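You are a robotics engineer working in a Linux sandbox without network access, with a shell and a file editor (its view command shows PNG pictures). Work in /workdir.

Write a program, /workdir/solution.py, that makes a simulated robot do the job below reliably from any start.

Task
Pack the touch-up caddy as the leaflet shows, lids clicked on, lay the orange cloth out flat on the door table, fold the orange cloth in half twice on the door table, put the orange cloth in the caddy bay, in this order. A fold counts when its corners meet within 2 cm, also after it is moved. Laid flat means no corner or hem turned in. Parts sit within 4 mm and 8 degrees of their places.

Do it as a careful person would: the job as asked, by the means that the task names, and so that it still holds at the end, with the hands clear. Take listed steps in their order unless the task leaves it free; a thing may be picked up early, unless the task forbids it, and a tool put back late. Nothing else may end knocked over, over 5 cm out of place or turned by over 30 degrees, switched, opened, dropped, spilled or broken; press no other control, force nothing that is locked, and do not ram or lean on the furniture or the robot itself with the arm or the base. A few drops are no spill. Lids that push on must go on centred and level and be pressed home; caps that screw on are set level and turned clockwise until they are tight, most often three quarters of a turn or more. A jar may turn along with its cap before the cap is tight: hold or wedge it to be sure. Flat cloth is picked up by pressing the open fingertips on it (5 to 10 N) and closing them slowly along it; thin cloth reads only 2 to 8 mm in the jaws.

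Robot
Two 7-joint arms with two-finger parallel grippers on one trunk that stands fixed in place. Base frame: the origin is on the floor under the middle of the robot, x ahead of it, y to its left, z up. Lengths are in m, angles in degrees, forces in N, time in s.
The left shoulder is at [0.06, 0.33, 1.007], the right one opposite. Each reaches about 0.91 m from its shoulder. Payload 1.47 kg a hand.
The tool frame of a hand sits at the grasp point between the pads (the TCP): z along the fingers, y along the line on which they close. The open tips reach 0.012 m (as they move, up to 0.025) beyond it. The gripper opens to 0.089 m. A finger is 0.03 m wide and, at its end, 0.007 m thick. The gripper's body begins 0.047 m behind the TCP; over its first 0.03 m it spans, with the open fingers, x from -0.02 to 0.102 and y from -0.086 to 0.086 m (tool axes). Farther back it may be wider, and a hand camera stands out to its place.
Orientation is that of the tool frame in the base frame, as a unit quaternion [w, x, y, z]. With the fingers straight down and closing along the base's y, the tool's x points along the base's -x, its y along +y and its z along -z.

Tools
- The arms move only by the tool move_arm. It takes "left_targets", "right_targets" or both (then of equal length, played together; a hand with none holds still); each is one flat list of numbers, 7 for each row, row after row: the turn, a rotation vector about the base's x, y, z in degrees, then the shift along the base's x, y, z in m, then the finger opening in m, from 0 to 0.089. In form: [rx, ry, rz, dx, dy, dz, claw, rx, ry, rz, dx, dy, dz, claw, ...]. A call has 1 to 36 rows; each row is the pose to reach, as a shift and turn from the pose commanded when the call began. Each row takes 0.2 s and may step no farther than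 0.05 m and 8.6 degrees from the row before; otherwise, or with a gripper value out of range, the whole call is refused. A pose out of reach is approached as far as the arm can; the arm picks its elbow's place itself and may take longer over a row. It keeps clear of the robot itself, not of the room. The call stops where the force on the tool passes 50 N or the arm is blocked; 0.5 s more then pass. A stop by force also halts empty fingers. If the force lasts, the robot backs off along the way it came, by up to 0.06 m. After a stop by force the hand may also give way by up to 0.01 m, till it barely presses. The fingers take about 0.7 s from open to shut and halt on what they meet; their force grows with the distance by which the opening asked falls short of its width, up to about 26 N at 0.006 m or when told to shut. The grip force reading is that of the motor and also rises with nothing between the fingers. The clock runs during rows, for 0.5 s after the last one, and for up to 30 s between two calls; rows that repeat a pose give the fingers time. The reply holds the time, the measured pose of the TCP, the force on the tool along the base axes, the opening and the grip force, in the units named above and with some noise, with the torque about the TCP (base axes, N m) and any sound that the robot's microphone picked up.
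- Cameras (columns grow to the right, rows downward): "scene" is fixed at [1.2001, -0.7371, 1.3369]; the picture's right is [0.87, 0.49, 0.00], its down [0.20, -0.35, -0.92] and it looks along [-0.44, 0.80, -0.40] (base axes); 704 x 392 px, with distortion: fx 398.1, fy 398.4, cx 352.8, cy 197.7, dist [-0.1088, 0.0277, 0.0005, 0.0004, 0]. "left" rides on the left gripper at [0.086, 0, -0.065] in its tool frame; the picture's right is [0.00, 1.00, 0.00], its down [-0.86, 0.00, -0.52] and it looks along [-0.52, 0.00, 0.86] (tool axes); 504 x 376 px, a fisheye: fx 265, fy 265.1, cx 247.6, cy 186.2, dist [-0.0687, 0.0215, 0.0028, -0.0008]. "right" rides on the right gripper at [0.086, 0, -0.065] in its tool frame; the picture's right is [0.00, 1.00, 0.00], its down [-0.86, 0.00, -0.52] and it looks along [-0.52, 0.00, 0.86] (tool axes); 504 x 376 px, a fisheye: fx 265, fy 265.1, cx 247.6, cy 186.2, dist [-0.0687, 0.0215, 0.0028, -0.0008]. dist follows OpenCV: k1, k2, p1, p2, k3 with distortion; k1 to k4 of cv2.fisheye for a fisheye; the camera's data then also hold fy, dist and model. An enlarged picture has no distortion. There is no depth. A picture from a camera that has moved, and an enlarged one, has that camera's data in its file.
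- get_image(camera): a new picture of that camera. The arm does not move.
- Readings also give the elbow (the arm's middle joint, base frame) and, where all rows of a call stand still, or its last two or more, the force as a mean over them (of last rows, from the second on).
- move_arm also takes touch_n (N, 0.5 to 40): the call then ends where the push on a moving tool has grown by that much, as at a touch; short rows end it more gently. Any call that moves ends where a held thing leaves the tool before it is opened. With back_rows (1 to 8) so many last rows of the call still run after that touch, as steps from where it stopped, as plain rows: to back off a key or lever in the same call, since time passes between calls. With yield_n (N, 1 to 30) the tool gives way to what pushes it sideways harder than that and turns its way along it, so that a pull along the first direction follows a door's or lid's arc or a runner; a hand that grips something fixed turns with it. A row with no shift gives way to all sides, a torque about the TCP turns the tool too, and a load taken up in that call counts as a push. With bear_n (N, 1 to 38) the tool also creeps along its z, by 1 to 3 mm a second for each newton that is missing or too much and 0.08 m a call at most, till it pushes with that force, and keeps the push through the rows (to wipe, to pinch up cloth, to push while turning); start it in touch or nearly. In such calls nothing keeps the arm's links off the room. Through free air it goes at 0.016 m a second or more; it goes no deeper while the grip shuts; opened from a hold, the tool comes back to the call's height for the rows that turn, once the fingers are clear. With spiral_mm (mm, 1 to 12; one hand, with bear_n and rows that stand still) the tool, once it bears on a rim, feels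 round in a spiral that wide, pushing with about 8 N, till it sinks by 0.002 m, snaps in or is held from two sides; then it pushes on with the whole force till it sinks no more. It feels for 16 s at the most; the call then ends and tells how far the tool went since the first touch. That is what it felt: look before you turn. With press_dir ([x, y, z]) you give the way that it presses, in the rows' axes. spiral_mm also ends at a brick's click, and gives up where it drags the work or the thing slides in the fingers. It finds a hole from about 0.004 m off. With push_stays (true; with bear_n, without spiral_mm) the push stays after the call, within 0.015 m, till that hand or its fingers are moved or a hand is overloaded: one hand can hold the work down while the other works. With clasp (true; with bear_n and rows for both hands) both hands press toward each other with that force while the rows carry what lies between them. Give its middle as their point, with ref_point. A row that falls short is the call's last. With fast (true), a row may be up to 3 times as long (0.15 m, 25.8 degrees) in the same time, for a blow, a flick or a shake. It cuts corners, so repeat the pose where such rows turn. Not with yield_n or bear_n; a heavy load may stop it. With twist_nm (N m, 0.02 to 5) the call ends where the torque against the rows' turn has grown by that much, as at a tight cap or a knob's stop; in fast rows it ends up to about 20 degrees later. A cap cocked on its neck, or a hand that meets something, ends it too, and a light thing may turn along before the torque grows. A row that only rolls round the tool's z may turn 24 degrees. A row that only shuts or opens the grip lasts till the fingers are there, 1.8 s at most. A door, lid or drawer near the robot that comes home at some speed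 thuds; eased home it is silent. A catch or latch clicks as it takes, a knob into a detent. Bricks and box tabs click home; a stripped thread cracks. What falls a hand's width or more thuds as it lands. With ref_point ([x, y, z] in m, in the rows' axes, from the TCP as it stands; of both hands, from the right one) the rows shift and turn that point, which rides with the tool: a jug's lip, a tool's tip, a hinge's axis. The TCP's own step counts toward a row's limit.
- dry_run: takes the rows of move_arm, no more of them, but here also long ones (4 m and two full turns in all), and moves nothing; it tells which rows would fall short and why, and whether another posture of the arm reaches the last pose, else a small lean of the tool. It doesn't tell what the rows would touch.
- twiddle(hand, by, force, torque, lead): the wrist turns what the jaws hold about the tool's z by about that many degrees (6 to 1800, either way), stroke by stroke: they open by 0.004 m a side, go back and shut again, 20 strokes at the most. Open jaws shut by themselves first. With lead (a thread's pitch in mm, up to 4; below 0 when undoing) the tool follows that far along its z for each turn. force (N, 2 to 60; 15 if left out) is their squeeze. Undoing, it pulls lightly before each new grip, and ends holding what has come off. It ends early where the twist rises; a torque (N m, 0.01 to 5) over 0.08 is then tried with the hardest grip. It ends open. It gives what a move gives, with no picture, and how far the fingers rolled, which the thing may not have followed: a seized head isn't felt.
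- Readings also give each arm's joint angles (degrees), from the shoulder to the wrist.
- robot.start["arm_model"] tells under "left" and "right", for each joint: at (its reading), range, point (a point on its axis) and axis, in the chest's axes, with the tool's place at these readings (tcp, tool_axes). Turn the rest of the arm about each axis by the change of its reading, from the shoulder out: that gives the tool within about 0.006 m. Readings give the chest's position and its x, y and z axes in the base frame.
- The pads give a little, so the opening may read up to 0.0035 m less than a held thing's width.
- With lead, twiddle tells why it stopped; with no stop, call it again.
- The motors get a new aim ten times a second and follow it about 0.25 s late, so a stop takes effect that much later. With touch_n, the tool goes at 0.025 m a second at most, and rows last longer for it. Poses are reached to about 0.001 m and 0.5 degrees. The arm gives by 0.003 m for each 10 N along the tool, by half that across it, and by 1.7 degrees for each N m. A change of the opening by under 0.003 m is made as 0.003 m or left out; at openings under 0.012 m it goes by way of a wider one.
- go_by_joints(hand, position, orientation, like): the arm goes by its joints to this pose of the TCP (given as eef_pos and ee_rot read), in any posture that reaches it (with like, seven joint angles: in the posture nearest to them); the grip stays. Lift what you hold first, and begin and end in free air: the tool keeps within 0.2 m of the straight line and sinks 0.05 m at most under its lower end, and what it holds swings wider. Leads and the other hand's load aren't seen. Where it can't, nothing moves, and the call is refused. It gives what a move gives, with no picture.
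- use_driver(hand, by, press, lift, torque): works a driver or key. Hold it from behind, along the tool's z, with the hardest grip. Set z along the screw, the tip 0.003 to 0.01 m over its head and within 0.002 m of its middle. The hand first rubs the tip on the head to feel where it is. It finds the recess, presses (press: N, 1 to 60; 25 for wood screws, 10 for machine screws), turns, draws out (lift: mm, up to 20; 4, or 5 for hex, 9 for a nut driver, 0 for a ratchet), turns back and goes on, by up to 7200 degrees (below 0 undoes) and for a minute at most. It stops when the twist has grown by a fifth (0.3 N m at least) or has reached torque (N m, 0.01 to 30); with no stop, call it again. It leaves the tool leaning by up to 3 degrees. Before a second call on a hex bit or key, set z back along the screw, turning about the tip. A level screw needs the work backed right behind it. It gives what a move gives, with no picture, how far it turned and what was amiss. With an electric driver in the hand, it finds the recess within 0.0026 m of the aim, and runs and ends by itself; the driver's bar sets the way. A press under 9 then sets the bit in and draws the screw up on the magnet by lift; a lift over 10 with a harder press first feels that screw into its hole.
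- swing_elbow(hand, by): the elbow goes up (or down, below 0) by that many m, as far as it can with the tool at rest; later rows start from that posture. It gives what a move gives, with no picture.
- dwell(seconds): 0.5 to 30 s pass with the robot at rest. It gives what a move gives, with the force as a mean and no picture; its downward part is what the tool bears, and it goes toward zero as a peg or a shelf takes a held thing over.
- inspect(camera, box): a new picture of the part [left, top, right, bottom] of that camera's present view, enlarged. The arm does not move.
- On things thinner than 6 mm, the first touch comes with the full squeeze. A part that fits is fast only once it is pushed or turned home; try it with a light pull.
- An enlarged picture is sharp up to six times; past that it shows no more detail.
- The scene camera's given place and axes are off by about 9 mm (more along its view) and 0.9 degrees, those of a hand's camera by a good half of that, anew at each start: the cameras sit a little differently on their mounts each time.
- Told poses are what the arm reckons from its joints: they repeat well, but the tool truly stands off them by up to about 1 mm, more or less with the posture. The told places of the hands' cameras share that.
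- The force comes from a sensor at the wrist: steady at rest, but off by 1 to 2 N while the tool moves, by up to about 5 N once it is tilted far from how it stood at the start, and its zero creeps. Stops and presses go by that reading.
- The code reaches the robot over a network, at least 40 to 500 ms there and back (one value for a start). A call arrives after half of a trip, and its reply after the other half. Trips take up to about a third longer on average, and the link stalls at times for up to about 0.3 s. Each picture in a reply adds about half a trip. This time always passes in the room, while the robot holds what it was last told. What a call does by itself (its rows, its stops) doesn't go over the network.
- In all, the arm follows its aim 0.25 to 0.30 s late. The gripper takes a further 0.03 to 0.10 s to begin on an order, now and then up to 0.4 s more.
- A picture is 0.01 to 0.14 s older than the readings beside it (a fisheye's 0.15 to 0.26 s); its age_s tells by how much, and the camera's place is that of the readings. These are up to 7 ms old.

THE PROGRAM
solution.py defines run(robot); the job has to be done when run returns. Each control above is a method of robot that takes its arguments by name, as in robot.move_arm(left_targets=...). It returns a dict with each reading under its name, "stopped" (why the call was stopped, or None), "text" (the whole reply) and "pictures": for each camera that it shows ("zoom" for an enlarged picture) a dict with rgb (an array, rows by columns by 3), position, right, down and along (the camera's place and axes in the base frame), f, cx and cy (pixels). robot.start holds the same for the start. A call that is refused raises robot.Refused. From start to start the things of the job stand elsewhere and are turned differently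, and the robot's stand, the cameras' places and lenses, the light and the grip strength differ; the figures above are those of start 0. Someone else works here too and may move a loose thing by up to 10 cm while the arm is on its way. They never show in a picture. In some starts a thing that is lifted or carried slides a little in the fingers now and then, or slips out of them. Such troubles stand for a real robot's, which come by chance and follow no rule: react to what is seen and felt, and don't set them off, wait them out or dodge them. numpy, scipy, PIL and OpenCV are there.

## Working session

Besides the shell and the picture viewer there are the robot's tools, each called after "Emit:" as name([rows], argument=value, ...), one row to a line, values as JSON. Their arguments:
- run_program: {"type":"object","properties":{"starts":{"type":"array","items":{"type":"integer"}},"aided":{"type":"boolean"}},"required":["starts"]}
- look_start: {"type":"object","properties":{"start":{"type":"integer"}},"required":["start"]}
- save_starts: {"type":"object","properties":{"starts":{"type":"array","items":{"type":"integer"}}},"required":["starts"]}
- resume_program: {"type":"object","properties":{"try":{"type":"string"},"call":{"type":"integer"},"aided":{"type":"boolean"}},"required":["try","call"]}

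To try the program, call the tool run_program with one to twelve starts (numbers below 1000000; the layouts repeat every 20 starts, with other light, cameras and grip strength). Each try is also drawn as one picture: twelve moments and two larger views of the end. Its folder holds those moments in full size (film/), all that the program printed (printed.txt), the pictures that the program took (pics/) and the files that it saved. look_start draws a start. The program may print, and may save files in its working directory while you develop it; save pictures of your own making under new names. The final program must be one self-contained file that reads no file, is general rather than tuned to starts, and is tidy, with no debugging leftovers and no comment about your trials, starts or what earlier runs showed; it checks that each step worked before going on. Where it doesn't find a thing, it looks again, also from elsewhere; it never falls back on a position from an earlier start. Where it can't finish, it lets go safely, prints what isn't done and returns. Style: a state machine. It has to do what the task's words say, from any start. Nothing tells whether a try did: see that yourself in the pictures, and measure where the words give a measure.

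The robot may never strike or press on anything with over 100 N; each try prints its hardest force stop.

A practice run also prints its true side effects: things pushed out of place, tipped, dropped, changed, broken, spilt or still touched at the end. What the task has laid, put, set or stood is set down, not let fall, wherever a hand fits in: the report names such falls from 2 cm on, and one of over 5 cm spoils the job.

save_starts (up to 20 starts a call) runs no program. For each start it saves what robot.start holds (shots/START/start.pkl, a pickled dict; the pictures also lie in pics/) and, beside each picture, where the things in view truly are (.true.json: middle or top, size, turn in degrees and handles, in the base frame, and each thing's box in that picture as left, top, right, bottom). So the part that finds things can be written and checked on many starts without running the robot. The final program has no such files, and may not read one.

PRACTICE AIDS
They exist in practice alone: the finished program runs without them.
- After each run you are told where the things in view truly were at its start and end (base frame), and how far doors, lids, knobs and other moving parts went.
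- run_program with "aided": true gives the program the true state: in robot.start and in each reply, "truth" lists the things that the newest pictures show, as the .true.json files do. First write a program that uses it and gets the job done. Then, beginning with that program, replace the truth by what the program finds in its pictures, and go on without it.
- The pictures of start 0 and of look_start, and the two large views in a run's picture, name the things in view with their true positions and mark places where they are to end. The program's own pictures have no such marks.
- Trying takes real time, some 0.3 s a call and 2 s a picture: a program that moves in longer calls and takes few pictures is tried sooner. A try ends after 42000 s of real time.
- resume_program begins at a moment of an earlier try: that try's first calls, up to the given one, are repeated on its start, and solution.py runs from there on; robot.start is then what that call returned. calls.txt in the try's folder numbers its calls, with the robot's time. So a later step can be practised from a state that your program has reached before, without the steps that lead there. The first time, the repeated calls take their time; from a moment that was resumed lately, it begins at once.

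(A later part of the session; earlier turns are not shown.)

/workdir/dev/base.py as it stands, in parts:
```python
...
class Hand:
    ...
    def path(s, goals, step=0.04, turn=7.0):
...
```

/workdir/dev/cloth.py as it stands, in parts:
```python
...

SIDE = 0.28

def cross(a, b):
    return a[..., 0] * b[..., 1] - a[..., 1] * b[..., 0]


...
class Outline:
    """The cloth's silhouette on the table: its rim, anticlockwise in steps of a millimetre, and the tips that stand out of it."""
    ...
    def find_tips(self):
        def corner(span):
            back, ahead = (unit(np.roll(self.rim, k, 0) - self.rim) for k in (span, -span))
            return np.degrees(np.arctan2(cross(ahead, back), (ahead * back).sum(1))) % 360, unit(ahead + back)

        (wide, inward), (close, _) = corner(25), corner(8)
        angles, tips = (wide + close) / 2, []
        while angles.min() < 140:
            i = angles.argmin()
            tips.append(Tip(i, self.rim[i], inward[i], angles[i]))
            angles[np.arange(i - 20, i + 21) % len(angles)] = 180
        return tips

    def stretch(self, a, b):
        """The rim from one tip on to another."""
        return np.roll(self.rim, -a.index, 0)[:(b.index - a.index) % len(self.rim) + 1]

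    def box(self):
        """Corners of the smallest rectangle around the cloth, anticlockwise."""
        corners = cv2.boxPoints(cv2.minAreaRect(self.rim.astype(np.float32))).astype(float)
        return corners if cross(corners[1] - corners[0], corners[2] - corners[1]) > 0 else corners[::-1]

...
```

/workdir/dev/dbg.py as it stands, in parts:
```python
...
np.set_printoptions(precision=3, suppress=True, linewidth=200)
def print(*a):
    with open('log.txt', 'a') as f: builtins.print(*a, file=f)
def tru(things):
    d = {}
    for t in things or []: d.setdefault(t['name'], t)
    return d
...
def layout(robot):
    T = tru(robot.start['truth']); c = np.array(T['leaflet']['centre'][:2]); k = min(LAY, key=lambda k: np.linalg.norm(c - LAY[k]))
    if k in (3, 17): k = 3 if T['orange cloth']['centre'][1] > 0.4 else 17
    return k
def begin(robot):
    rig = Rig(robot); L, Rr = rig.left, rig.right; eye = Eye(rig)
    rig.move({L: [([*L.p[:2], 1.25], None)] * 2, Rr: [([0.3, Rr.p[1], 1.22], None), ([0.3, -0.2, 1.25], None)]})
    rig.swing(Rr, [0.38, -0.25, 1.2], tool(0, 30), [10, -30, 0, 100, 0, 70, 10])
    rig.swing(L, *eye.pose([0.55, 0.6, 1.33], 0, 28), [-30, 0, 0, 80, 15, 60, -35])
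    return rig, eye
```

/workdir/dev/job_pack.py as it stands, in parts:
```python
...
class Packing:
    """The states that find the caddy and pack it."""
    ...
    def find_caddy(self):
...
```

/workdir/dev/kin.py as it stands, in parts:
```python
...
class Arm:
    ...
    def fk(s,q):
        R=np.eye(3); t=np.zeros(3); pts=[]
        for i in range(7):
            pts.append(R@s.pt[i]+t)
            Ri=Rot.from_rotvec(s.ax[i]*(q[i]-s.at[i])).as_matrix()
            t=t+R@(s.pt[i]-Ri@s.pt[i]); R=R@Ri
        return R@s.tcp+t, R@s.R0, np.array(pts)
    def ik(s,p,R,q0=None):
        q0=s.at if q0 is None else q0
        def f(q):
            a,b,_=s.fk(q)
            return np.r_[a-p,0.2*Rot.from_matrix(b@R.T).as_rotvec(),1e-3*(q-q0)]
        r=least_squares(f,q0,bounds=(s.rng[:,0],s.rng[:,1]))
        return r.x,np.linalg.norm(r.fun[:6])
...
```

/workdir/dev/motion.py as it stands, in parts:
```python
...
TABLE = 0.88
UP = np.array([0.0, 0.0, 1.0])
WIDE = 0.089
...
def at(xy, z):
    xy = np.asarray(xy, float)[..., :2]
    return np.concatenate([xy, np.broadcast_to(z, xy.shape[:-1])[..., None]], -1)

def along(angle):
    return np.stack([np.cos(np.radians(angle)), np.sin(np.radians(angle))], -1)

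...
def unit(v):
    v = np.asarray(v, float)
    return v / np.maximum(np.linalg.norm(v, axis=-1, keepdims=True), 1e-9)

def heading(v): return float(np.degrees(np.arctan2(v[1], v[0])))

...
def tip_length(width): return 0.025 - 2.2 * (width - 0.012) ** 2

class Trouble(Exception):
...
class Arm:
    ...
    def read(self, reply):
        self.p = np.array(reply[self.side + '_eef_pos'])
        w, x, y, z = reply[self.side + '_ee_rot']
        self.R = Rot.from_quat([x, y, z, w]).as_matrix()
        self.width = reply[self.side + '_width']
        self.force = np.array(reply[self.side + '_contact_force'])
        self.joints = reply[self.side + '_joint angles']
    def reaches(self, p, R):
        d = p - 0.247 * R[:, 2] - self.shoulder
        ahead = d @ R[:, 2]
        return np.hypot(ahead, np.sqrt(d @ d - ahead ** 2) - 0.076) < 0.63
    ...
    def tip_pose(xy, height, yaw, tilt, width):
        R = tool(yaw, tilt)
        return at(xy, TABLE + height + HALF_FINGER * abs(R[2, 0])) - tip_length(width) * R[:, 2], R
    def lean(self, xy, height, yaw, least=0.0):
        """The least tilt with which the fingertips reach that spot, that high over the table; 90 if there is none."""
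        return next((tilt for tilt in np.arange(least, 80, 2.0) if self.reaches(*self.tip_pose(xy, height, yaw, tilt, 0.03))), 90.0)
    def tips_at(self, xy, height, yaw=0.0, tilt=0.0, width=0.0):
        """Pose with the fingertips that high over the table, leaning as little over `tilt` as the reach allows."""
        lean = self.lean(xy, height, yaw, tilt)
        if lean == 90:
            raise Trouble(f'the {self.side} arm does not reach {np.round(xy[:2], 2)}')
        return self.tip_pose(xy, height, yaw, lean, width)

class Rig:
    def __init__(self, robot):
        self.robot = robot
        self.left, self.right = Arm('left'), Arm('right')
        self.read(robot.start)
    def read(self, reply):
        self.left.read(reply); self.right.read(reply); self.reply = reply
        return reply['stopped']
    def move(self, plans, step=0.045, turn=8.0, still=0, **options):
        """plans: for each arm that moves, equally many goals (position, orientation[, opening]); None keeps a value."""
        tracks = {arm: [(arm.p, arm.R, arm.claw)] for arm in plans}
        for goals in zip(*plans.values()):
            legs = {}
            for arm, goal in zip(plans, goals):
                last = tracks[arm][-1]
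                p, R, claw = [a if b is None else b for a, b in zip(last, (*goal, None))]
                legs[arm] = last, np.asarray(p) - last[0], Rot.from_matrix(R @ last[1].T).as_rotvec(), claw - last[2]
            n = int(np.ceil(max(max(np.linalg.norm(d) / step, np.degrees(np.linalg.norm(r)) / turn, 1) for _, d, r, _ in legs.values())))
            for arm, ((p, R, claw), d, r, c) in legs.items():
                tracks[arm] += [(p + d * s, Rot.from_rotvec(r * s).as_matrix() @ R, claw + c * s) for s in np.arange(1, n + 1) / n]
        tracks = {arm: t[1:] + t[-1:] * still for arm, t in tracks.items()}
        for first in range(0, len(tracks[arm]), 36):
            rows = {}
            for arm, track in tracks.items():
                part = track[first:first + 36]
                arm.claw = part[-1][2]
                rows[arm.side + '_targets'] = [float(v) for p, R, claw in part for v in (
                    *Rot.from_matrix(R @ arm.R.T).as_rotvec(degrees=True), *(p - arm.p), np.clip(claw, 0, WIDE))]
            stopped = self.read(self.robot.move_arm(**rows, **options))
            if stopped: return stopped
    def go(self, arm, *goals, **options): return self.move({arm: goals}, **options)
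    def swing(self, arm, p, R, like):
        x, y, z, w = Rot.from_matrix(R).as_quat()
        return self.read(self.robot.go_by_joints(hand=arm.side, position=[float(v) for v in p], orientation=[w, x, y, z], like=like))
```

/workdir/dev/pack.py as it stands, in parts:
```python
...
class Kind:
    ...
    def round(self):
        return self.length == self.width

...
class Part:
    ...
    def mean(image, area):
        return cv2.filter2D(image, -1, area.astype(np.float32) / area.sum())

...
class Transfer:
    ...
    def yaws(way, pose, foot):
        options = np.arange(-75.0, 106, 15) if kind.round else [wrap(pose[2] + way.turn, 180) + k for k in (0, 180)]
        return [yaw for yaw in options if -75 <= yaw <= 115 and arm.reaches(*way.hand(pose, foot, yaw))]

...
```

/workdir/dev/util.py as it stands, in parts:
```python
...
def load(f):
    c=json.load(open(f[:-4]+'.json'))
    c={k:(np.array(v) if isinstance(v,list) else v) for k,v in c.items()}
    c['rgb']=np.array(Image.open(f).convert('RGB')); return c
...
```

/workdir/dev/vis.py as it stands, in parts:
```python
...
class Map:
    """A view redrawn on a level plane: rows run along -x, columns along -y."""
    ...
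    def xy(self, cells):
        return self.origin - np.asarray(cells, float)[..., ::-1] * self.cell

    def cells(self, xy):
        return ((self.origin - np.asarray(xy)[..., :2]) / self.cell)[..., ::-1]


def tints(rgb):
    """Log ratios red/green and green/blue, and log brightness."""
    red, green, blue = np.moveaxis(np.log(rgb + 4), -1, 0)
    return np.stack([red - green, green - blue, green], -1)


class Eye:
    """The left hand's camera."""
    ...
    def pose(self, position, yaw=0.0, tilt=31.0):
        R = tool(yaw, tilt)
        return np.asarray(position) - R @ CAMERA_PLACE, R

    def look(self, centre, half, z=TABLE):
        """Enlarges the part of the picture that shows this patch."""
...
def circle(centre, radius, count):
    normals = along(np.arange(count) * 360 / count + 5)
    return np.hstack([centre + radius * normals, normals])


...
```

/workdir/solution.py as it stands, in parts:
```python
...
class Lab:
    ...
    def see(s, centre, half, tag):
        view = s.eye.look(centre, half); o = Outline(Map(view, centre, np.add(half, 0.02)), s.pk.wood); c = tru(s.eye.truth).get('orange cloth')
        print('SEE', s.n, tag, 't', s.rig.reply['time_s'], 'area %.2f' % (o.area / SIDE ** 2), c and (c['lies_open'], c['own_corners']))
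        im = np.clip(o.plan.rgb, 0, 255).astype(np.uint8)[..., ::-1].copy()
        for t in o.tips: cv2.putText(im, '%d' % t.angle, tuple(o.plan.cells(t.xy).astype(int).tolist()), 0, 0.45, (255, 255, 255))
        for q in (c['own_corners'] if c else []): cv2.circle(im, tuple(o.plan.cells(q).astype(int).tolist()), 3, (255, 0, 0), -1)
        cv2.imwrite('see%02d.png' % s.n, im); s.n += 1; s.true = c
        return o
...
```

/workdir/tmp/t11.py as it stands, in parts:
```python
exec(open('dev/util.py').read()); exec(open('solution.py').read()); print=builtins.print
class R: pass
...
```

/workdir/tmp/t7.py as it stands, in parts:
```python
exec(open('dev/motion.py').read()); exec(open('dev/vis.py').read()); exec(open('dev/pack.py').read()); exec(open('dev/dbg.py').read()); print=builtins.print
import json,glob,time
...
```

View /workdir/tmp/z.png

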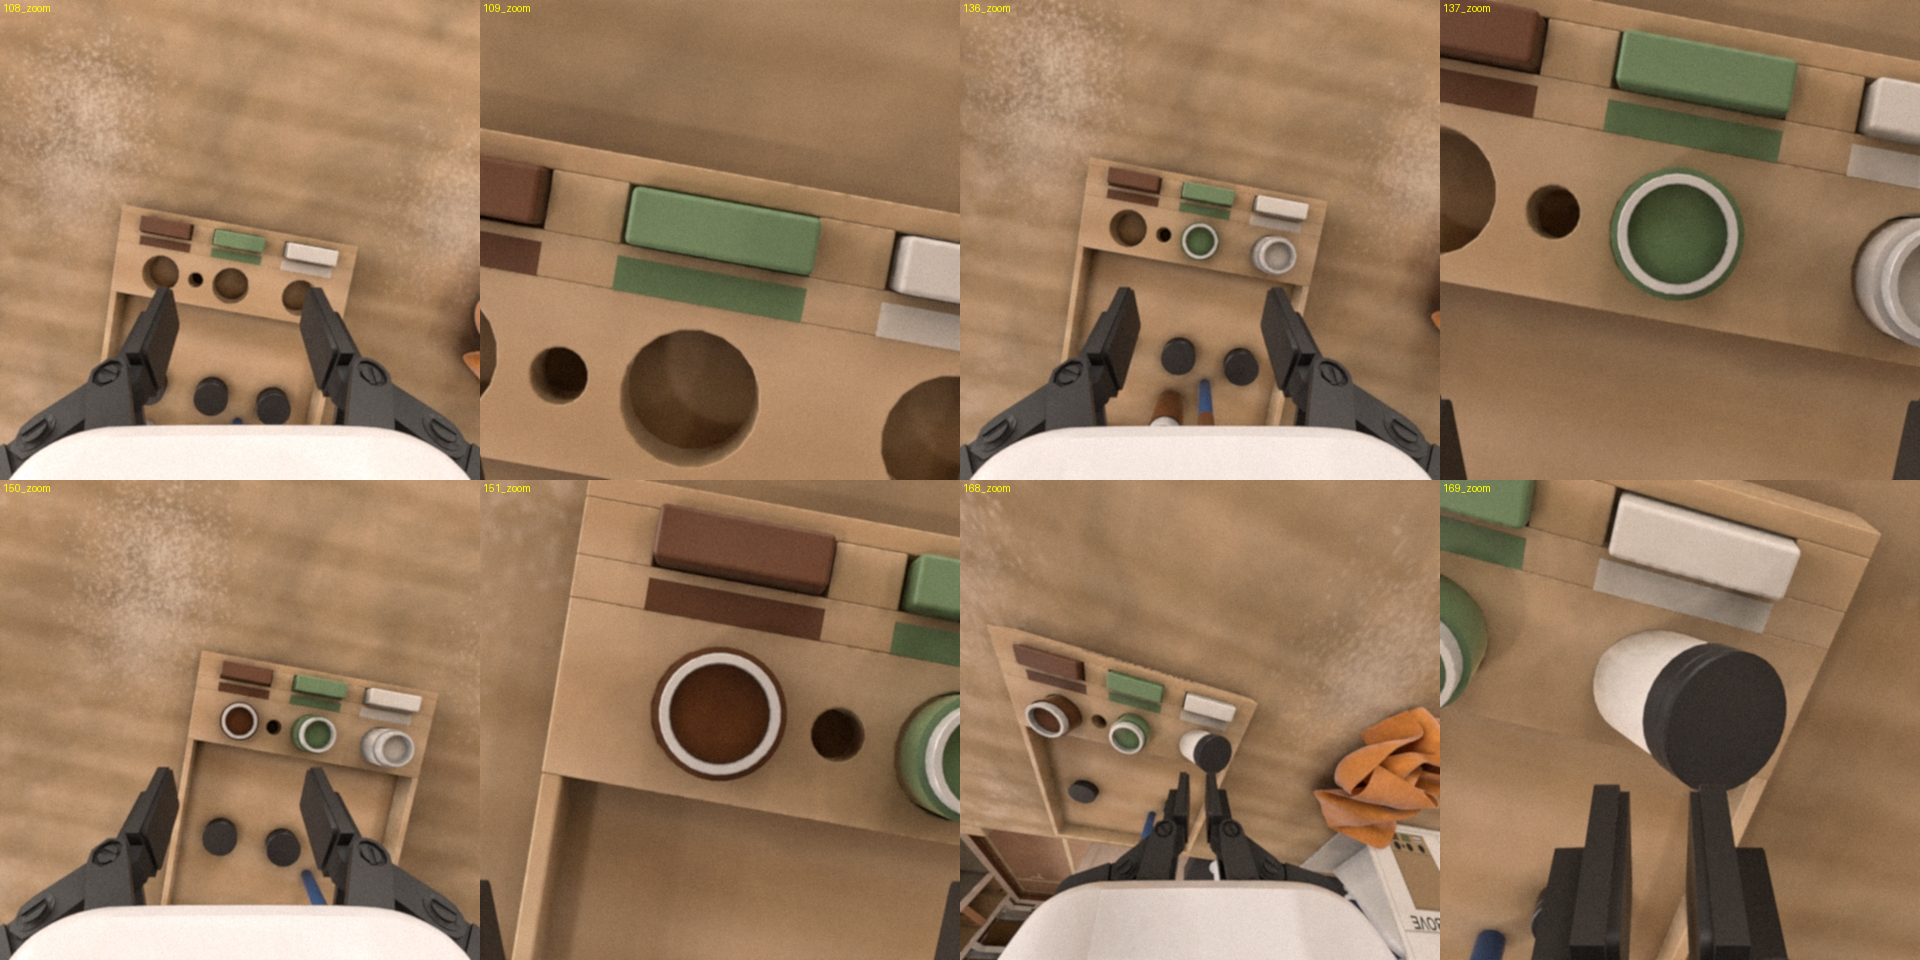

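```bash
cd /workdir; cat dev/kin.py; python3 -c "
import pickle
s=pickle.load(open('shots/0/start.pkl','rb'))
for h in ('left','right'):
    m=s['arm_model'][h]
    print(h, m.keys() if isinstance(m,dict) else type(m))
    for j in m['joints']: print(j)
"; cat runs/012_start8/log.txt | cut -c1-200
```

```text
import numpy as np, pickle
from scipy.spatial.transform import Rotation as Rot
from scipy.optimize import least_squares
class Arm:
    def __init__(s, start, side):
        m=start['arm_model'][side]
        s.at=np.radians(m['at']); s.rng=np.radians(m['range'])
        c=np.array(start['chest position'])
        s.pt=np.array(m['point'])+c; s.ax=np.array(m['axis']); s.ax/=np.linalg.norm(s.ax,axis=1)[:,None]
        s.tcp=np.array(m['tcp'])+c; s.R0=np.array(m['tool_axes']).T
    def fk(s,q):
        R=np.eye(3); t=np.zeros(3); pts=[]
        for i in range(7):
            pts.append(R@s.pt[i]+t)
            Ri=Rot.from_rotvec(s.ax[i]*(q[i]-s.at[i])).as_matrix()
            t=t+R@(s.pt[i]-Ri@s.pt[i]); R=R@Ri
        return R@s.tcp+t, R@s.R0, np.array(pts)
    def ik(s,p,R,q0=None):
        q0=s.at if q0 is None else q0
        def f(q):
            a,b,_=s.fk(q)
            return np.r_[a-p,0.2*Rot.from_matrix(b@R.T).as_rotvec(),1e-3*(q-q0)]
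        r=least_squares(f,q0,bounds=(s.rng[:,0],s.rng[:,1]))
        return r.x,np.linalg.norm(r.fun[:6])
def tool(yaw,tilt):
    # yaw: heading of the lean; closing axis horizontal
    return Rot.from_euler('z',yaw,degrees=True).as_matrix()@Rot.from_euler('y',-tilt,degrees=True).as_matrix()@np.diag([-1.,1,-1])
if __name__=='__main__':
    st=pickle.load(open('/workdir/shots/3/start.pkl','rb'))
    L=Arm(st,'left')
    print(np.round(L.pt,4),L.tcp)
    for name,p,yaws in [('slot hi',(0.695,0.75,0.91),(0,90)),('slot hi up',(0.695,0.75,0.98),(0,90)),('jar hi',(0.655,0.75,0.93),(0,35)),('jar hi up',(0.655,0.75,1.0),(0,35)),('stick out',(0.65,0.82,0.9),(0,40,90)),('c',(0.8,0.35,0.9),(0,)),('c',(0.85,0.35,0.9),(0,)),('c',(0.9,0.35,0.9),(0,)),('c',(0.85,0.55,0.9),(15,)),('c',(0.85,0.15,0.9),(-15,))]:
        for yaw in yaws:
            for tilt in range(0,70,3):
                q,e=L.ik(np.array(p),tool(yaw,tilt))
                if e<1.5e-3 and False: pass
                a,b,_=L.fk(q)
                if np.linalg.norm(a-p)<3e-4:
                    print(name,p,'yaw',yaw,'min tilt',tilt,np.round(np.degrees(q)));break
            else: print(name,p,yaw,'none')
left dict_keys(['at', 'range', 'point', 'axis', 'slides', 'tcp', 'tool_axes'])
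layout 8
rack [0.654 0.68  0.125] [-0.001  0.006  0.003  0.008 -0.009  0.001] 1.0055999999999998
SEE 0 heap t 29.1 area 0.31 (0.24, [[0.662, 0.318, 0.881], [0.718, 0.388, 0.882], [0.66, 0.405, 0.929], [0.576, 0.234, 0.9]])
  pinch [([0.702, 0.377], 0, 0)] F [np.float64(6.6)] [np.float64(7.2)] [array([ 1.073, -0.447,  3.625])] w [0.0073]
  w 0.0
  gusset 0.0028 [-30.8, -48.0, 71.9, 153.1, -56.8, -1.5, 110.4]
   None [-148.4, -60.0, 158.6, 57.5, -37.6, 12.5, 63.5]
   [33.4, -45.9, -14.5, 130.7, -22.6, 66.8, 24.8]
SEE 1 lay 0 t 70.2 area 0.23 (0.24, [[0.72, 0.328, 0.881], [0.712, 0.434, 0.881], [0.666, 0.41, 0.914], [0.779, 0.27, 0.881]])
  gaps [50.45  20.856 12.753 16.324] [0.168 0.141]
  ends [0.629 0.385] [0.775 0.271] 0.186Traceback (most recent call last):
  File "<string>", line 7, in <module>
    for j in m['joints']: print(j)
             ~^^^^^^^^^^
KeyError: 'joints'
```

```bash
cd /workdir; cat > tmp/k1.py <<'E'
import sys; sys.path.insert(0,'dev')
import kin, pickle, numpy as np
from scipy.spatial.transform import Rotation as Rot
np.set_printoptions(precision=2,suppress=True,linewidth=200)
st=pickle.load(open('shots/3/start.pkl','rb'))
for h in ('left','right'): print(h, st['arm_model'][h]['range'])
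L=kin.Arm(st,'left'); R=kin.Arm(st,'right')
def tool(yaw, tilt=0.0): return Rot.from_euler('ZY', [yaw, -tilt], degrees=True).as_matrix() @ np.diag([1.0, -1.0, -1.0])
for A,q0,p in ((L,[-30,0,0,80,15,60,-35],(0.58,0.16,0.905)),(R,[33.7,-46.3,-15.1,130.9,-22.6,66.5,24.3],(0.6,0.04,0.905))):
  for sg in (1,-1):
    q=np.radians(q0)
    for yaw in range(0,200,30):
        q,e=A.ik(np.array(p),tool(sg*yaw),q); print(sg*yaw,np.degrees(q).round(),round(e,4))
  print(A.fk(q)[2])
E
python3 tmp/k1.py
```

```text
left [[-175.0, 175.0], [-116.0, 118.0], [-175.0, 175.0], [-3.0, 181.0], [-175.0, 175.0], [-95.0, 178.0], [-175.0, 175.0]]
right [[-175.0, 175.0], [-116.0, 118.0], [-175.0, 175.0], [-3.0, 181.0], [-175.0, 175.0], [-95.0, 178.0], [-175.0, 175.0]]
0 [  8.  18.  11. 104.  -4.  58.  21.] 0.0
30 [ 11.  18.   8. 104.  -3.  58.  50.] 0.0
60 [ 15.  18.   4. 104.  -1.  58.  79.] 0.0
90 [ 18.  18.   0. 104.  -0.  58. 108.] 0.0
120 [ 21.  18.  -4. 104.   1.  58. 137.] 0.0
150 [ 25.  18.  -7. 104.   3.  58. 166.] 0.0
180 [ 72.  35. -66. 103.  35.  66. 175.] 0.0
0 [  8.  18.  11. 104.  -4.  58.  21.] 0.0
-30 [  4.  18.  15. 104.  -6.  58.  -8.] 0.0
-60 [  1.  19.  19. 104.  -7.  58. -37.] 0.0
-90 [ -3.  19.  23. 104.  -9.  58. -66.] 0.0
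-120 [ -7.  20.  28. 104. -11.  58. -95.] 0.0
-150 [ -11.   21.   32.  104.  -13.   59. -123.] 0.0
-180 [ -15.   22.   37.  104.  -15.   59. -152.] 0.0
[[0.06 0.33 1.01]
 [0.06 0.33 1.01]
 [0.17 0.36 1.28]
 [0.21 0.34 1.26]
 [0.51 0.2  1.15]
 [0.51 0.2  1.15]
 [0.58 0.16 1.05]]
0 [35. 40. -1. 70.  1. 70. 34.] 0.0
30 [32. 41.  4. 69. -3. 70.  6.] 0.0
60 [ 28.  41.  10.  69.  -7.  70. -22.] 0.0
90 [ 25.  41.  15.  69. -10.  71. -50.] 0.0
120 [ 22.  42.  20.  69. -14.  71. -79.] 0.0
150 [  19.   43.   25.   69.  -18.   72. -107.] 0.0
180 [  16.   44.   30.   69.  -22.   73. -135.] 0.0
0 [35. 40. -1. 70.  1. 70. 34.] 0.0
-30 [38. 41. -6. 69.  4. 70. 62.] 0.0
-60 [ 42.  41. -11.  69.   8.  70.  90.] 0.0
-90 [ 45.  42. -17.  69.  12.  71. 119.] 0.0
-120 [ 48.  42. -22.  69.  15.  71. 147.] 0.0
-150 [ 51.  43. -27.  69.  19.  72. 175.] 0.0
-180 [  76.   83. -104.   74.   90.  103.  175.] 0.0265
[[ 0.06 -0.33  1.01]
 [ 0.06 -0.33  1.01]
 [ 0.13 -0.05  1.04]
 [ 0.18 -0.06  1.05]
 [ 0.51  0.02  1.15]
 [ 0.51  0.02  1.15]
 [ 0.59  0.02  1.05]]
```

```bash
cd /workdir; python3 - <<'E'
import re
s=open('dev/cloth.py').read()
s=s.replace("SIDE = 0.28","SIDE = 0.31").replace("while angles.min() < 140","while angles.min() < 145")
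i=s.index("    def box(self):")
s=s[:i]+'''    def ends(self):
        """The two points of the rim that lie farthest apart."""
        rim = self.rim[::3]
        apart = np.linalg.norm(rim[:, None] - rim, axis=2)
        return rim[list(np.unravel_index(apart.argmax(), apart.shape))]

    def frame(self):
        """Corners of the four straight sides that fit the rim best, anticlockwise."""
        box = cv2.boxPoints(cv2.minAreaRect(self.rim.astype(np.float32))).astype(float)
        box = box if cross(box[1] - box[0], box[2] - box[1]) > 0 else box[::-1]
        lines = []
        for a, b in zip(box, np.roll(box, -1, 0)):
            run, depth = (self.rim - a) @ (b - a) / ((b - a) @ (b - a)), cross(unit(b - a), self.rim - a)
            side = self.rim[(abs(run - 0.5) < 0.36) & (depth < 0.05)]
            lines.append(cv2.fitLine((side if len(side) > 30 else np.array([a, b])) * 1e3, cv2.DIST_HUBER, 0, 0.01, 0.01).reshape(2, 2) / 1e3)
        return np.array([p + u * cross(q - p, v) / cross(u, v) for (u, p), (v, q) in zip(np.roll(lines, 1, 0), lines)])

    def nearest(self, spots):
        return self.rim[np.linalg.norm(np.asarray(spots)[:, None] - self.rim, axis=2).argmin(1)]

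    def gaps(self):
        """How far the cloth stays from each corner of its frame."""
        corners = self.frame()
        inside = [cv2.pointPolygonTest((self.rim * 1e3).astype(np.float32), tuple(corner * 1e3), True) / 1e3 for corner in corners]
        return np.maximum(-np.array(inside), 0)
'''
open('dev/cloth.py','w').write(s)
s=open('dev/motion.py').read()
s=s.replace('''class Rig:''','''    def carrying(self, xy, height, yaw, lean=(0.0, 0.0)):
        """Pose with the shut fingertips that high over the table, pointing by `lean` degrees along x and y, and farther out if the reach asks for it."""
        for extra in range(0, 70, 2):
            x, y = lean + extra * unit(xy - self.shoulder[:2])
            R = Rot.from_rotvec([y, -x, 0], degrees=True).as_matrix() @ tool(yaw)
            p = at(xy, TABLE + height) - tip_length(0) * R[:, 2]
            if self.reaches(p, R):
                return p, R
        raise Trouble(f'the {self.side} arm does not reach {np.round(xy, 2)}')

class Rig:''').replace("width)\n\n    def carrying","width)\n    def carrying")
open('dev/motion.py','w').write(s)
E
cat > dev/e9.py <<'E'

class Lab:
    def __init__(s, robot, rig, eye, wood, k, lf):
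        s.robot, s.rig, s.eye, s.wood, s.k = robot, rig, eye, wood, k; s.L, s.R = rig.left, rig.right; s.n = 0
        s.lf = lf; s.wy = s.lf['centre'][1] + 0.035; s.last = 'heap'; s.held = []
    def see(s, centre, half, tag):
        view = s.eye.look(centre, half); o = Outline(Map(view, centre, np.add(half, 0.02)), s.wood); c = tru(s.eye.truth).get('orange cloth')
        C = np.array(c['own_corners']) if c else np.zeros((4, 3))
        print('SEE', s.n, tag, 't', s.rig.reply['time_s'], 'area %.2f' % (o.area / SIDE ** 2), c and (c['lies_open'], c['own_corners']), 'd', (np.array([np.linalg.norm(a - b) for a, b in combinations(C, 2)]) * 1e3).round())
        im = np.clip(o.plan.rgb, 0, 255).astype(np.uint8)[..., ::-1].copy()
        for t in o.tips: cv2.putText(im, '%d' % t.angle, tuple(o.plan.cells(t.xy).astype(int).tolist()), 0, 0.45, (255, 255, 255))
        for q in C: cv2.circle(im, tuple(o.plan.cells(q).astype(int).tolist()), 2, (255, 0, 0), -1)
        cv2.putText(im, '%d %s' % (s.k, tag), (5, im.shape[0] - 8), 0, 0.7, (255, 255, 255))
        cv2.imwrite('see%02d.png' % s.n, im); s.n += 1; s.true = c
        return o
    def survey(s, tag):
        s.rig.move({s.L: [(*s.eye.pose([0.52, s.wy, 1.36], 0, 26), WIDE)], s.R: [([0.42, s.wy - 0.4, 1.17], tool(0, 30), WIDE)]}, still=1)
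        return s.see((0.6, s.wy), (0.22, 0.26), tag)
    def pinch(s, spots, w=0.04, n=8, press=0.0015):
        rig = s.rig; spots = {a: (xy, yaw, a.lean(xy, 0.005, yaw)) for a, (xy, yaw) in spots.items()}
        st = rig.move({a: [(*a.carrying(xy - 0.06 * np.tan(np.radians(t)) * along(yaw), 0.08, yaw, t * along(yaw)), w), a.tip_pose(xy, 0.006, yaw, t, w)] for a, (xy, yaw, t) in spots.items()}, still=1)
        rig.move({a: [a.tip_pose(xy, -press, yaw, t, w)] for a, (xy, yaw, t) in spots.items()}, still=1)
        f0 = np.array([a.force[2] for a in spots]); e = [(a.p - a.tip_pose(xy, 0, yaw, t, w)[0]) * 1e3 for a, (xy, yaw, t) in spots.items()]
        rig.move({a: [(a.p - a.R[:, 2] * (tip_length(c) - tip_length(w)), None, c) for c in np.linspace(w, 0, n + 1)[1:]] for a in spots}, still=2)
        print('  pinch', st, [(np.round(xy, 3).tolist(), round(yaw), int(t)) for xy, yaw, t in spots.values()], 'F', f0, np.array([a.force[2] for a in spots]), np.array(e).round(1).tolist(), 'w', [a.width for a in spots])
        return min(a.width for a in spots) > 0.0005
    def open_up(s, arms, shift=(0, 0, 0.07)):
        s.rig.move({a: [(None, None, 0.035), (None, None), (a.p + shift, None)] for a in arms})
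    def best_tip(s, o, ok=lambda g: True):
        c = []
        for t in o.tips:
            for d in np.arange(0.02, 0.1, 0.005):
                g = t.xy + d * t.inward
                far = np.linalg.norm(t.xy - (np.mean(s.held, 0) if s.held else o.middle))
                if ok(g): c.append((abs(t.angle - 92) + 1000 * d - 400 * far, g)); break
        return min(c, key=lambda c: c[0])[1]
    def first(s, y):
        rig, L, Rr, lf = s.rig, s.L, s.R, s.lf
        U = along(lf['yaw'] - 90); V = np.array([-U[1], U[0]]); O = np.array(lf['centre'][:2])
        for _ in range(3):
            rig.go(L, (*s.eye.pose([0.64, y, 1.3], 0, 30), WIDE), still=1); o = s.see((0.69, y), (0.2, 0.19), 'heap')
            g = s.best_tip(o, lambda g: (g - O) @ U > 0.0965 + 0.035 or (g - O) @ V > 0.21 + 0.075)
            s.pinch({L: (g, 0)})
            rig.go(L, (L.p + [0.01, 0.02, 0.06], None), L.tips_at((0.6, s.wy + 0.32), 0.4, 0, 20)); print('  w', L.width)
            if L.width > 0.0005: break
        def hold(O, U, back=0):
            R = tool(heading(U), 60); return np.array([*(O - 0.058 * U - 0.126 * np.array([-U[1], U[0]])), TABLE + 0.06]) - back * R[:, 2], R
        Rr.claw = 0.06
        rig.go(Rr, hold(O, U, 0.13), hold(O, U, 0.04), hold(O, U), still=1); rig.go(Rr, (None, None, 0), still=1)
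        rig.go(Rr, hold(O + [0.03, 0.015], U), hold(np.array([0.925, O[1] + 0.015]), np.array([1., 0])), step=0.035)
        rig.go(Rr, (None, None, 0.05), (Rr.p - 0.08 * Rr.R[:, 2], None), ([0.55, s.wy - 0.3, 1.15], tool(0, 30)))
        rig.swing(Rr, [0.42, s.wy - 0.4, 1.17], tool(0, 30), [10, -30, 0, 100, 0, 70, 10])
        s.lay_single()
    def lay_single(s):
        L, x = s.L, 0.59
        s.rig.go(L, L.tips_at((x, s.wy + 0.32), 0.38, 0, 15), L.tips_at((x, s.wy - 0.08), 0.03), L.tips_at((x, s.wy - 0.17), 0.008), step=0.04)
        s.open_up([L], (0, -0.01, 0.07)); s.held = [np.array([x, s.wy - 0.17])]; s.last = 'single'
    def single(s, o):
        L = s.L; g = s.best_tip(o, lambda g: g[0] > 0.415); print('  single', g)
        if s.pinch({L: (g, 0)}):
            s.rig.go(L, (L.p + 0.05 * UP, None), L.tips_at((0.59, (g[1] + s.wy) / 2 + 0.1), 0.45, 0, 30), L.tips_at((0.59, s.wy + 0.32), 0.45, 0, 30)); s.lay_single()
        else: s.open_up([L])
    def hem(s, o):
        best = None
        for a, b in permutations(o.tips, 2):
            rim = o.stretch(a, b); d = np.linalg.norm(a.xy - b.xy); u = unit(b.xy - a.xy); bow = abs(cross(u, rim - a.xy)).max()
            if 0.22 < d < SIDE + 0.02 and len(rim) < 360:
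                cost = abs(d - 0.3) / 0.025 + bow / 0.015 + max(min(a.angle, b.angle) - 100, 0) / 5 + max(max(a.angle, b.angle) - 105, 0) / 20 + 0.8 * abs(u[0])
                if best is None or cost < best[0]: best = cost, a.xy, b.xy
        return best or (99, None, None)
    def corners(s, a, b):
        u = unit(b - a); n = np.array([-u[1], u[0]]); return a + 0.016 * u + 0.008 * n, b - 0.016 * u + 0.008 * n
    def choose(s, o):
        if o.area > 0.7 * SIDE ** 2:
            F = o.frame(); gaps = o.gaps(); tips = o.nearest(F); c = []
            for i in range(4):
                a, b = tips[i - 1], tips[i]; was = sum(np.linalg.norm(t - h) < 0.05 for t in (a, b) for h in s.held)
                c.append((max(gaps[i - 1], gaps[i]) + 0.002 * was + 0.04 * abs(unit(b - a)[0]), a, b))
            return 'square', s.corners(*min(c, key=lambda c: c[0])[1:])
        cost, a, b = s.hem(o); e = o.ends(); span = np.linalg.norm(e[1] - e[0]); print('  hem %.1f' % cost, a, b, 'span %.3f' % span)
        if cost < (7 if s.last == 'diagonal' else 2.2) and s.last != 'hem': return 'hem', s.corners(a, b)
        if span > 0.36 and s.last != 'diagonal': u = unit(e[1] - e[0]); return 'diagonal', (e[0] + 0.018 * u, e[1] - 0.018 * u)
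        return 'single', None
    def both(s, c, phi, h, lean=0.0, to=0.0):
        return {a: a.carrying(np.asarray(c) + sg * s.D / 2 * along(phi), h, phi + s.yaws[a], lean * along(to)) for a, sg in ((s.L, 1), (s.R, -1))}
    def run(s, gs, **kw): return s.rig.move({a: [g[a] for g in gs] for a in (s.L, s.R)}, **kw)
    def hang(s, o, kind, a, b):
        rig, L, Rr = s.rig, s.L, s.R
        if (a - b) @ (0.25, 1) < 0: a, b = b, a
        phi = heading(a - b); yaw = phi - 90; side = 1 if (o.middle - a) @ along(yaw) > -0.02 else -1
        def best(arm, xy):
            ys = sorted((y for y in yaw + np.array([0, 15, -15, 30, -30, 45, -45, 60, -60, 75, -75]) if arm.lean(xy, 0.005, y) <= 32), key=lambda y: abs(y - yaw) + 2 * max(arm.lean(xy, 0, y) - 16, 0))
            return ys and (xy, ys[0])
        sp = {L: best(L, a), Rr: best(Rr, b)}
        if not all(sp.values()) or min(a[0], b[0]) < 0.405: print('  out of reach', a, b); return s.single(o)
        if not s.pinch(sp): s.open_up([L, Rr]); return
        s.D = np.linalg.norm(a - b) - 0.012; s.yaws = {L: -90, Rr: -90}; H = 0.26 if kind == 'diagonal' else 0.335; m = (a + b) / 2
        top = np.array([0.69 if side > 0 else 0.5, s.wy])
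        st = s.run([{arm: (arm.p + 0.04 * UP, None) for arm in (L, Rr)}, s.both((m + top) / 2, (phi + 90) / 2, H * 0.6, 10), s.both(top, 90, H, 20)], still=1)
        y0 = L.p[1] - Rr.p[1]; e = (0.43 - s.D) / 2
        st2 = rig.move({L: [(L.p + [0, e, 0], None)], Rr: [(Rr.p - [0, e, 0], None)]}, step=0.02, touch_n=2)
        s.D += L.p[1] - Rr.p[1] - y0 - 0.004; print('  side', side, 'taut', st, bool(st2), round(s.D, 3), L.width, Rr.width, L.force, Rr.force)
        length = 0.305 if s.D < 0.32 else 0.24
        x0, x1 = (0.78, 0.45) if side > 0 else (0.425, 0.75)
        if length < 0.3: x0, x1 = (0.75, 0.48) if side > 0 else (0.44, 0.70)
        g = lambda x, h: s.both((x, s.wy), 90, h, 10)
        st = s.run([g(x0, length + 0.025)] * 5 + [g(x0 - side * 0.012, length - 0.005), g(x1 + side * 0.035, 0.02), g(x1, 0.006)], step=0.04)
        print('  laid', st, L.width, Rr.width, L.force, Rr.force)
        s.held = [np.array([x1, s.wy + sg * s.D / 2]) for sg in (1, -1)]; s.last = kind
        s.open_up([L, Rr], (-0.015 * side, 0, 0.07))
    def flatten(s, limit=7):
        for n in range(limit + 1):
            o = s.survey(s.last)
            if o.area > 0.7 * SIDE ** 2:
                F = o.frame(); print('  gaps', o.gaps() * 1e3, np.linalg.norm(F - np.roll(F, 1, 0), axis=1))
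                if o.area > 0.93 * SIDE ** 2 and o.gaps().max() < (0.012 if s.last != 'square' else 0.016): return o
            if n == limit: return None
            kind, spots = s.choose(o)
            if kind == 'single': s.single(o)
            else: s.hang(o, kind, *spots)
    def midline_fold(s, a, b, yaws, phi1, end, to, length, lean, tag, **pinch):
        rig, L, Rr = s.rig, s.L, s.R; phi = heading(a - b); s.yaws = dict(zip((L, Rr), yaws)); s.D = np.linalg.norm(a - b) - 0.001
        if not s.pinch({L: (a, phi + yaws[0]), Rr: (b, phi + yaws[1])}, **pinch): s.open_up([L, Rr]); return
        m = (a + b) / 2; d = along(to); start = np.array(end) - (length + 0.035) * d; H = length + 0.025
        st = s.run([s.both(m, phi, 0.03), s.both(m, phi, H)] + [s.both(m + (start - m) * f, phi + (phi1 - phi) * f, H) for f in (1 / 3, 2 / 3, 1)], step=0.03, still=3)
        print('  up', st, L.width, Rr.width, L.force, Rr.force); s.robot.inspect(camera='scene', box=[250, 60, 560, 300])
        st = s.run([s.both(start + 0.012 * d, phi1, length - 0.01), s.both(end - 0.04 * d, phi1, 0.025, lean, to + 180), s.both(end, phi1, 0.01, lean, to + 180)], step=0.025)
        print('  ', tag, st, L.width, Rr.width, L.force, Rr.force)
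        D3 = at(d, 0)
        rig.move({a: [(a.p + 0.006 * D3, None, 0.012), (a.p + 0.012 * D3, None, 0.02), (a.p + 0.03 * D3 + 0.008 * UP, None), (a.p + 0.04 * D3 + 0.07 * UP, None)] for a in (L, Rr)})
    def fold1(s, o):
        F = o.frame(); mids = o.nearest((F + np.roll(F, -1, 0)) / 2); i = mids[:, 1].argmax(); a, b = mids[i], mids[i - 2]; u = unit(a - b)
        c = np.array([0.58, s.wy - 0.035])
        s.midline_fold(a - 0.013 * u, b + 0.013 * u, (0, 0), 35, c + 0.068 * along(125), 125, 0.14, (30, 15)[s.v % 2], 'fold1')
    def fold2(s, o, **pinch):
        F = o.frame(); mids = o.nearest((F + np.roll(F, -1, 0)) / 2); i = (mids @ along(125)).argmax(); a, b = mids[i], mids[i - 2]; u = unit(a - b)
        s.midline_fold(a - 0.012 * u, b + 0.012 * u, (0, -180), 90, np.array([0.5, s.wy]), 180, 0.14, 25, 'fold2', **pinch)
    def shift(s, o, across, press):
        rig, L = s.rig, s.L; F = o.frame(); mids = o.nearest((F + np.roll(F, -1, 0)) / 2); i = mids[:, 0].argmin(); u = unit(mids[i - 2] - mids[i]); yaw = heading(u) + 90 * across
        s.pinch({L: (mids[i] + (0.014 if across else 0.012) * u, yaw)}, press=press)
        y = s.wy + 0.1; g = lambda x, h, lean=0: L.carrying(np.array([x, y]), h, 90 * across, np.array([lean, 0]))
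        rig.go(L, (L.p + [0.02, 0, 0.06], None), g(0.63, 0.175), step=0.03, still=3); s.robot.inspect(camera='scene', box=[250, 60, 560, 300])
        rig.go(L, g(0.62, 0.135), g(0.49, 0.03, 25), g(0.46, 0.012, 25), step=0.025); print('  shift', across, L.width)
        rig.go(L, (L.p - [0.006, 0, 0], None, 0.014), (L.p - [0.012, 0, 0], None, 0.028), (L.p + [-0.03, 0, 0.01], None), (L.p + [-0.035, 0, 0.07], None))

ORDER = [0, 1, 3, 4, 6, 7, 8, 9, 11, 13, 16, 18]
def run(robot):
    k = layout(robot); print('layout', k); rig, eye = begin(robot); pk = Packing(rig, eye); pk.find_caddy()
    print('wood', pk.wood.tolist(), 'mount', eye.mount.tolist())
    s = Lab(robot, rig, eye, pk.wood, k, tru(robot.start['truth'])['leaflet']); s.v = ORDER.index(k); s.first(pk.rack[1] - 0.31)
    o = s.flatten()
    if o is None: return
    s.fold1(o); o = s.survey('fold1')
    s.fold2(o, **[dict(), dict(press=0.005), dict(press=0.010, w=0.05)][s.v % 3]); o = s.survey('fold2')
    s.shift(o, s.v // 2 % 2, 0.004); s.survey('shift')
E
cat dev/motion.py dev/vis.py dev/pack.py dev/job_pack.py dev/cloth.py dev/dbg.py dev/e9.py > solution.py
cat > tmp/t1.py <<'E'
import sys,glob,json,pickle; exec(open('solution.py').read().replace("def print(*a):","def print_(*a):"))
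class FakeRobot:
    def __init__(s):
        s.start=pickle.load(open('shots/0/start.pkl','rb')); s.st=dict(s.start); s.st['stopped']=None; s.t=0
    def move_arm(s,**kw):
        for side in ('left','right'):
            if side+'_targets' in kw:
                rows=np.reshape(kw[side+'_targets'],(-1,7)); d=np.diff(np.vstack([np.zeros(7),rows]),axis=0); assert np.linalg.norm(d[:,3:6],axis=1).max()<0.05
                r=rows[-1]; w,x,y,z=s.st[side+'_ee_rot']; x,y,z,w=(Rot.from_rotvec(r[:3],degrees=True)*Rot.from_quat([x,y,z,w])).as_quat()
                s.st[side+'_ee_rot']=[w,x,y,z]; s.st[side+'_eef_pos']=np.array(s.st[side+'_eef_pos'])+r[3:6]; s.st[side+'_width']=max(r[6],0.002); n=len(rows)
        s.st['time_s']+=n*0.2+0.7; return dict(s.st)
    def inspect(s,**k): pass
def outline(f):
    im=cv2.imread(f)[...,::-1].astype(np.float32); o=Map.__new__(Map); o.cell=0.001; o.origin=np.array([0.84,0.106+0.28]); rows,cols=np.indices(im.shape[:2]); o.grid=o.xy(np.dstack([cols,rows])); o.rgb=im; o.seen=im.max(2)>0
    return Outline(o,np.median(tints(im[50:,:60].reshape(-1,3)),0))
if __name__=='__main__':
  rb=FakeRobot(); rig=Rig(rb); s=Lab(rb,rig,Eye(rig),None,0,{'centre':[0.49,0.071]}); s.v=0
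  for f,last in (('0/see01','single'),('0/see02','hem'),('17/see04','diagonal'),('17/see05','hem'),('13/see01','single'),('13/see02','diagonal'),('16/see02','diagonal'),('11/see03','hem'),('11/see04','diagonal'),('3/see01','single'),('18/see02','diagonal')):
    o=outline('runs/012_start%s.png'%f); s.last=last; c=s.choose(o); print(f,round(o.area/SIDE**2,2),c, o.gaps()*1e3)
  o=outline('runs/012_start0/see02.png'); s.hang(o,'square',np.array([0.45,0.25]),np.array([0.45,-0.04])); s.hang(o,'square',np.array([0.75,0.25]),np.array([0.75,-0.04])); s.single(o); s.fold1(o); s.shift(o,1,0.004)
E
python3 tmp/t1.py
```

```text
  hem 2.8 [ 0.667 -0.073] [0.67  0.201] span 0.375
0/see01 0.51 ('diagonal', (array([0.519, 0.251]), array([ 0.659, -0.058]))) [34.787 29.493  0.    69.188]
0/see02 0.97 ('square', (array([0.465, 0.241]), array([ 0.453, -0.034]))) [ 6.523 18.615  0.     7.126]
  hem 2.7 [0.654 0.078] [0.452 0.306] span 0.407
17/see04 0.49 ('hem', (array([0.637, 0.085]), array([0.456, 0.289]))) [25.687 11.635 18.935 16.109]
17/see05 0.99 ('square', (array([ 0.749, -0.029]), array([0.751, 0.222]))) [24.317  9.632 17.042  2.847]
  hem 3.4 [0.455 0.181] [ 0.593 -0.08 ] span 0.382
13/see01 0.59 ('diagonal', (array([0.683, 0.272]), array([ 0.595, -0.062]))) [ 3.005 78.886  8.293 47.319]
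  hem 1.9 [0.754 0.302] [0.538 0.109] span 0.407
13/see02 0.65 ('hem', (array([0.747, 0.286]), array([0.555, 0.114]))) [ 1.236 52.964 33.287 53.007]
16/see02 0.71 ('square', (array([ 0.585, -0.059]), array([0.685, 0.124]))) [ 4.276 17.689  4.844 46.86 ]
11/see03 0.88 ('square', (array([0.481, 0.237]), array([0.46 , 0.001]))) [25.412 12.968 26.049 16.699]
  hem 1.6 [0.647 0.093] [0.447 0.293] span 0.415
11/see04 0.62 ('hem', (array([0.63 , 0.099]), array([0.453, 0.276]))) [ 0.    66.308  2.307 61.407]
  hem 5.6 [0.578 0.26 ] [0.479 0.051] span 0.345
3/see01 0.34 ('single', None) [ 7.366 70.557 27.568  0.   ]
  hem 2.0 [0.726 0.301] [0.527 0.1  ] span 0.367
18/see02 0.55 ('hem', (array([0.72 , 0.284]), array([0.544, 0.106]))) [ 6.699 82.493  0.    68.137]
  pinch None [([0.45, 0.25], 0, 0), ([0.45, -0.04], 0, 0)] F [0. 0.] [0. 0.] [[0.0, 0.0, -1.5], [0.0, 0.0, -1.5]] w [0.002, 0.002]
  side 1 taut None False 0.426 0.002 0.002 [0. 0. 0.] [0. 0. 0.]
  laid None 0.002 0.002 [0. 0. 0.] [0. 0. 0.]
  pinch None [([0.75, 0.25], 0, 2), ([0.75, -0.04], 0, 14)] F [0. 0.] [0. 0.] [[0.0, 0.0, -1.5], [0.0, 0.0, -1.5]] w [0.002, 0.002]
  side -1 taut None False 0.426 0.002 0.002 [0. 0. 0.] [0. 0. 0.]
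  laid None 0.002 0.002 [0. 0. 0.] [0. 0. 0.]
  single [ 0.46  -0.038]
  pinch None [([0.46, -0.038], 0, 0)] F [0.] [0.] [[0.0, 0.0, -1.5]] w [0.002]
  pinch None [([0.598, 0.239], 90, 0), ([0.598, -0.04], 90, 0)] F [0. 0.] [0. 0.] [[0.0, 0.0, -1.5], [0.0, 0.0, -1.5]] w [0.002, 0.002]
  up None 0.002 0.002 [0. 0. 0.] [0. 0. 0.]
   fold1 None 0.002 0.002 [0. 0. 0.] [0. 0. 0.]
  pinch None [([0.458, 0.104], 88, 0)] F [0.] [0.] [[0.0, 0.0, -4.0]] w [0.002]
  shift 1 0.002
```

```bash
cd /workdir; python3 - <<'E'
s=open('dev/e9.py').read()
s=s.replace("(0.012 if s.last != 'square' else 0.016)","(0.012 if s.last != 'square' else 0.021)")
s=s.replace("g(x1 + side * 0.035, 0.02), g(x1, 0.006)]","g(x1 + side * 0.035, 0.022), g(x1, 0.016 if s.v // 4 == 1 else 0.006)]")
s=s.replace("""        s.open_up([L, Rr], (-0.015 * side, 0, 0.07))
""","""        if s.v // 4 == 0 or kind == 'diagonal': s.open_up([L, Rr], (-0.015 * side, 0, 0.07))
        elif s.v // 4 == 1: rig.move({a: [(None, None, 0.06), (None, None), (a.p + [-0.01 * side, 0, 0.06], None)] for a in (L, Rr)})
        else:
            P = {a: a.tips_at(xy, -0.0005, 0, 0, 0.012) for a, xy in zip((L, Rr), s.held)}
            rig.move({a: [P[a]] for a in P}, still=1); f = L.force, Rr.force
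            rig.move({a: [(P[a][0] + [0, sg * 0.006, 0], None, 0.012), (P[a][0] + [0, sg * 0.05, 0], None)] for a, sg in ((L, 1), (Rr, -1))}, step=0.007); print('  squeegee', f, L.force, Rr.force)
            rig.move({a: [(a.p + 0.06 * UP, None)] for a in P})
""")
open('dev/e9.py','w').write(s)
E
cat dev/motion.py dev/vis.py dev/pack.py dev/job_pack.py dev/cloth.py dev/dbg.py dev/e9.py > solution.py; sed -i 's/s.v=0/s.v=9/' tmp/t1.py; python3 tmp/t1.py | tail -12
```

```text
  squeegee (array([0., 0., 0.]), array([0., 0., 0.])) [0. 0. 0.] [0. 0. 0.]
  pinch None [([0.75, 0.25], 0, 2), ([0.75, -0.04], 0, 14)] F [0. 0.] [0. 0.] [[0.0, 0.0, -1.5], [0.0, 0.0, -1.5]] w [0.002, 0.002]
  side -1 taut None False 0.426 0.002 0.002 [0. 0. 0.] [0. 0. 0.]
  laid None 0.002 0.002 [0. 0. 0.] [0. 0. 0.]
  squeegee (array([0., 0., 0.]), array([0., 0., 0.])) [0. 0. 0.] [0. 0. 0.]
  single [ 0.46  -0.038]
  pinch None [([0.46, -0.038], 0, 0)] F [0.] [0.] [[0.0, 0.0, -1.5]] w [0.002]
  pinch None [([0.598, 0.239], 90, 0), ([0.598, -0.04], 90, 0)] F [0. 0.] [0. 0.] [[0.0, 0.0, -1.5], [0.0, 0.0, -1.5]] w [0.002, 0.002]
  up None 0.002 0.002 [0. 0. 0.] [0. 0. 0.]
   fold1 None 0.002 0.002 [0. 0. 0.] [0. 0. 0.]
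  pinch None [([0.458, 0.104], 88, 0)] F [0.] [0.] [[0.0, 0.0, -4.0]] w [0.002]
  shift 1 0.002
```

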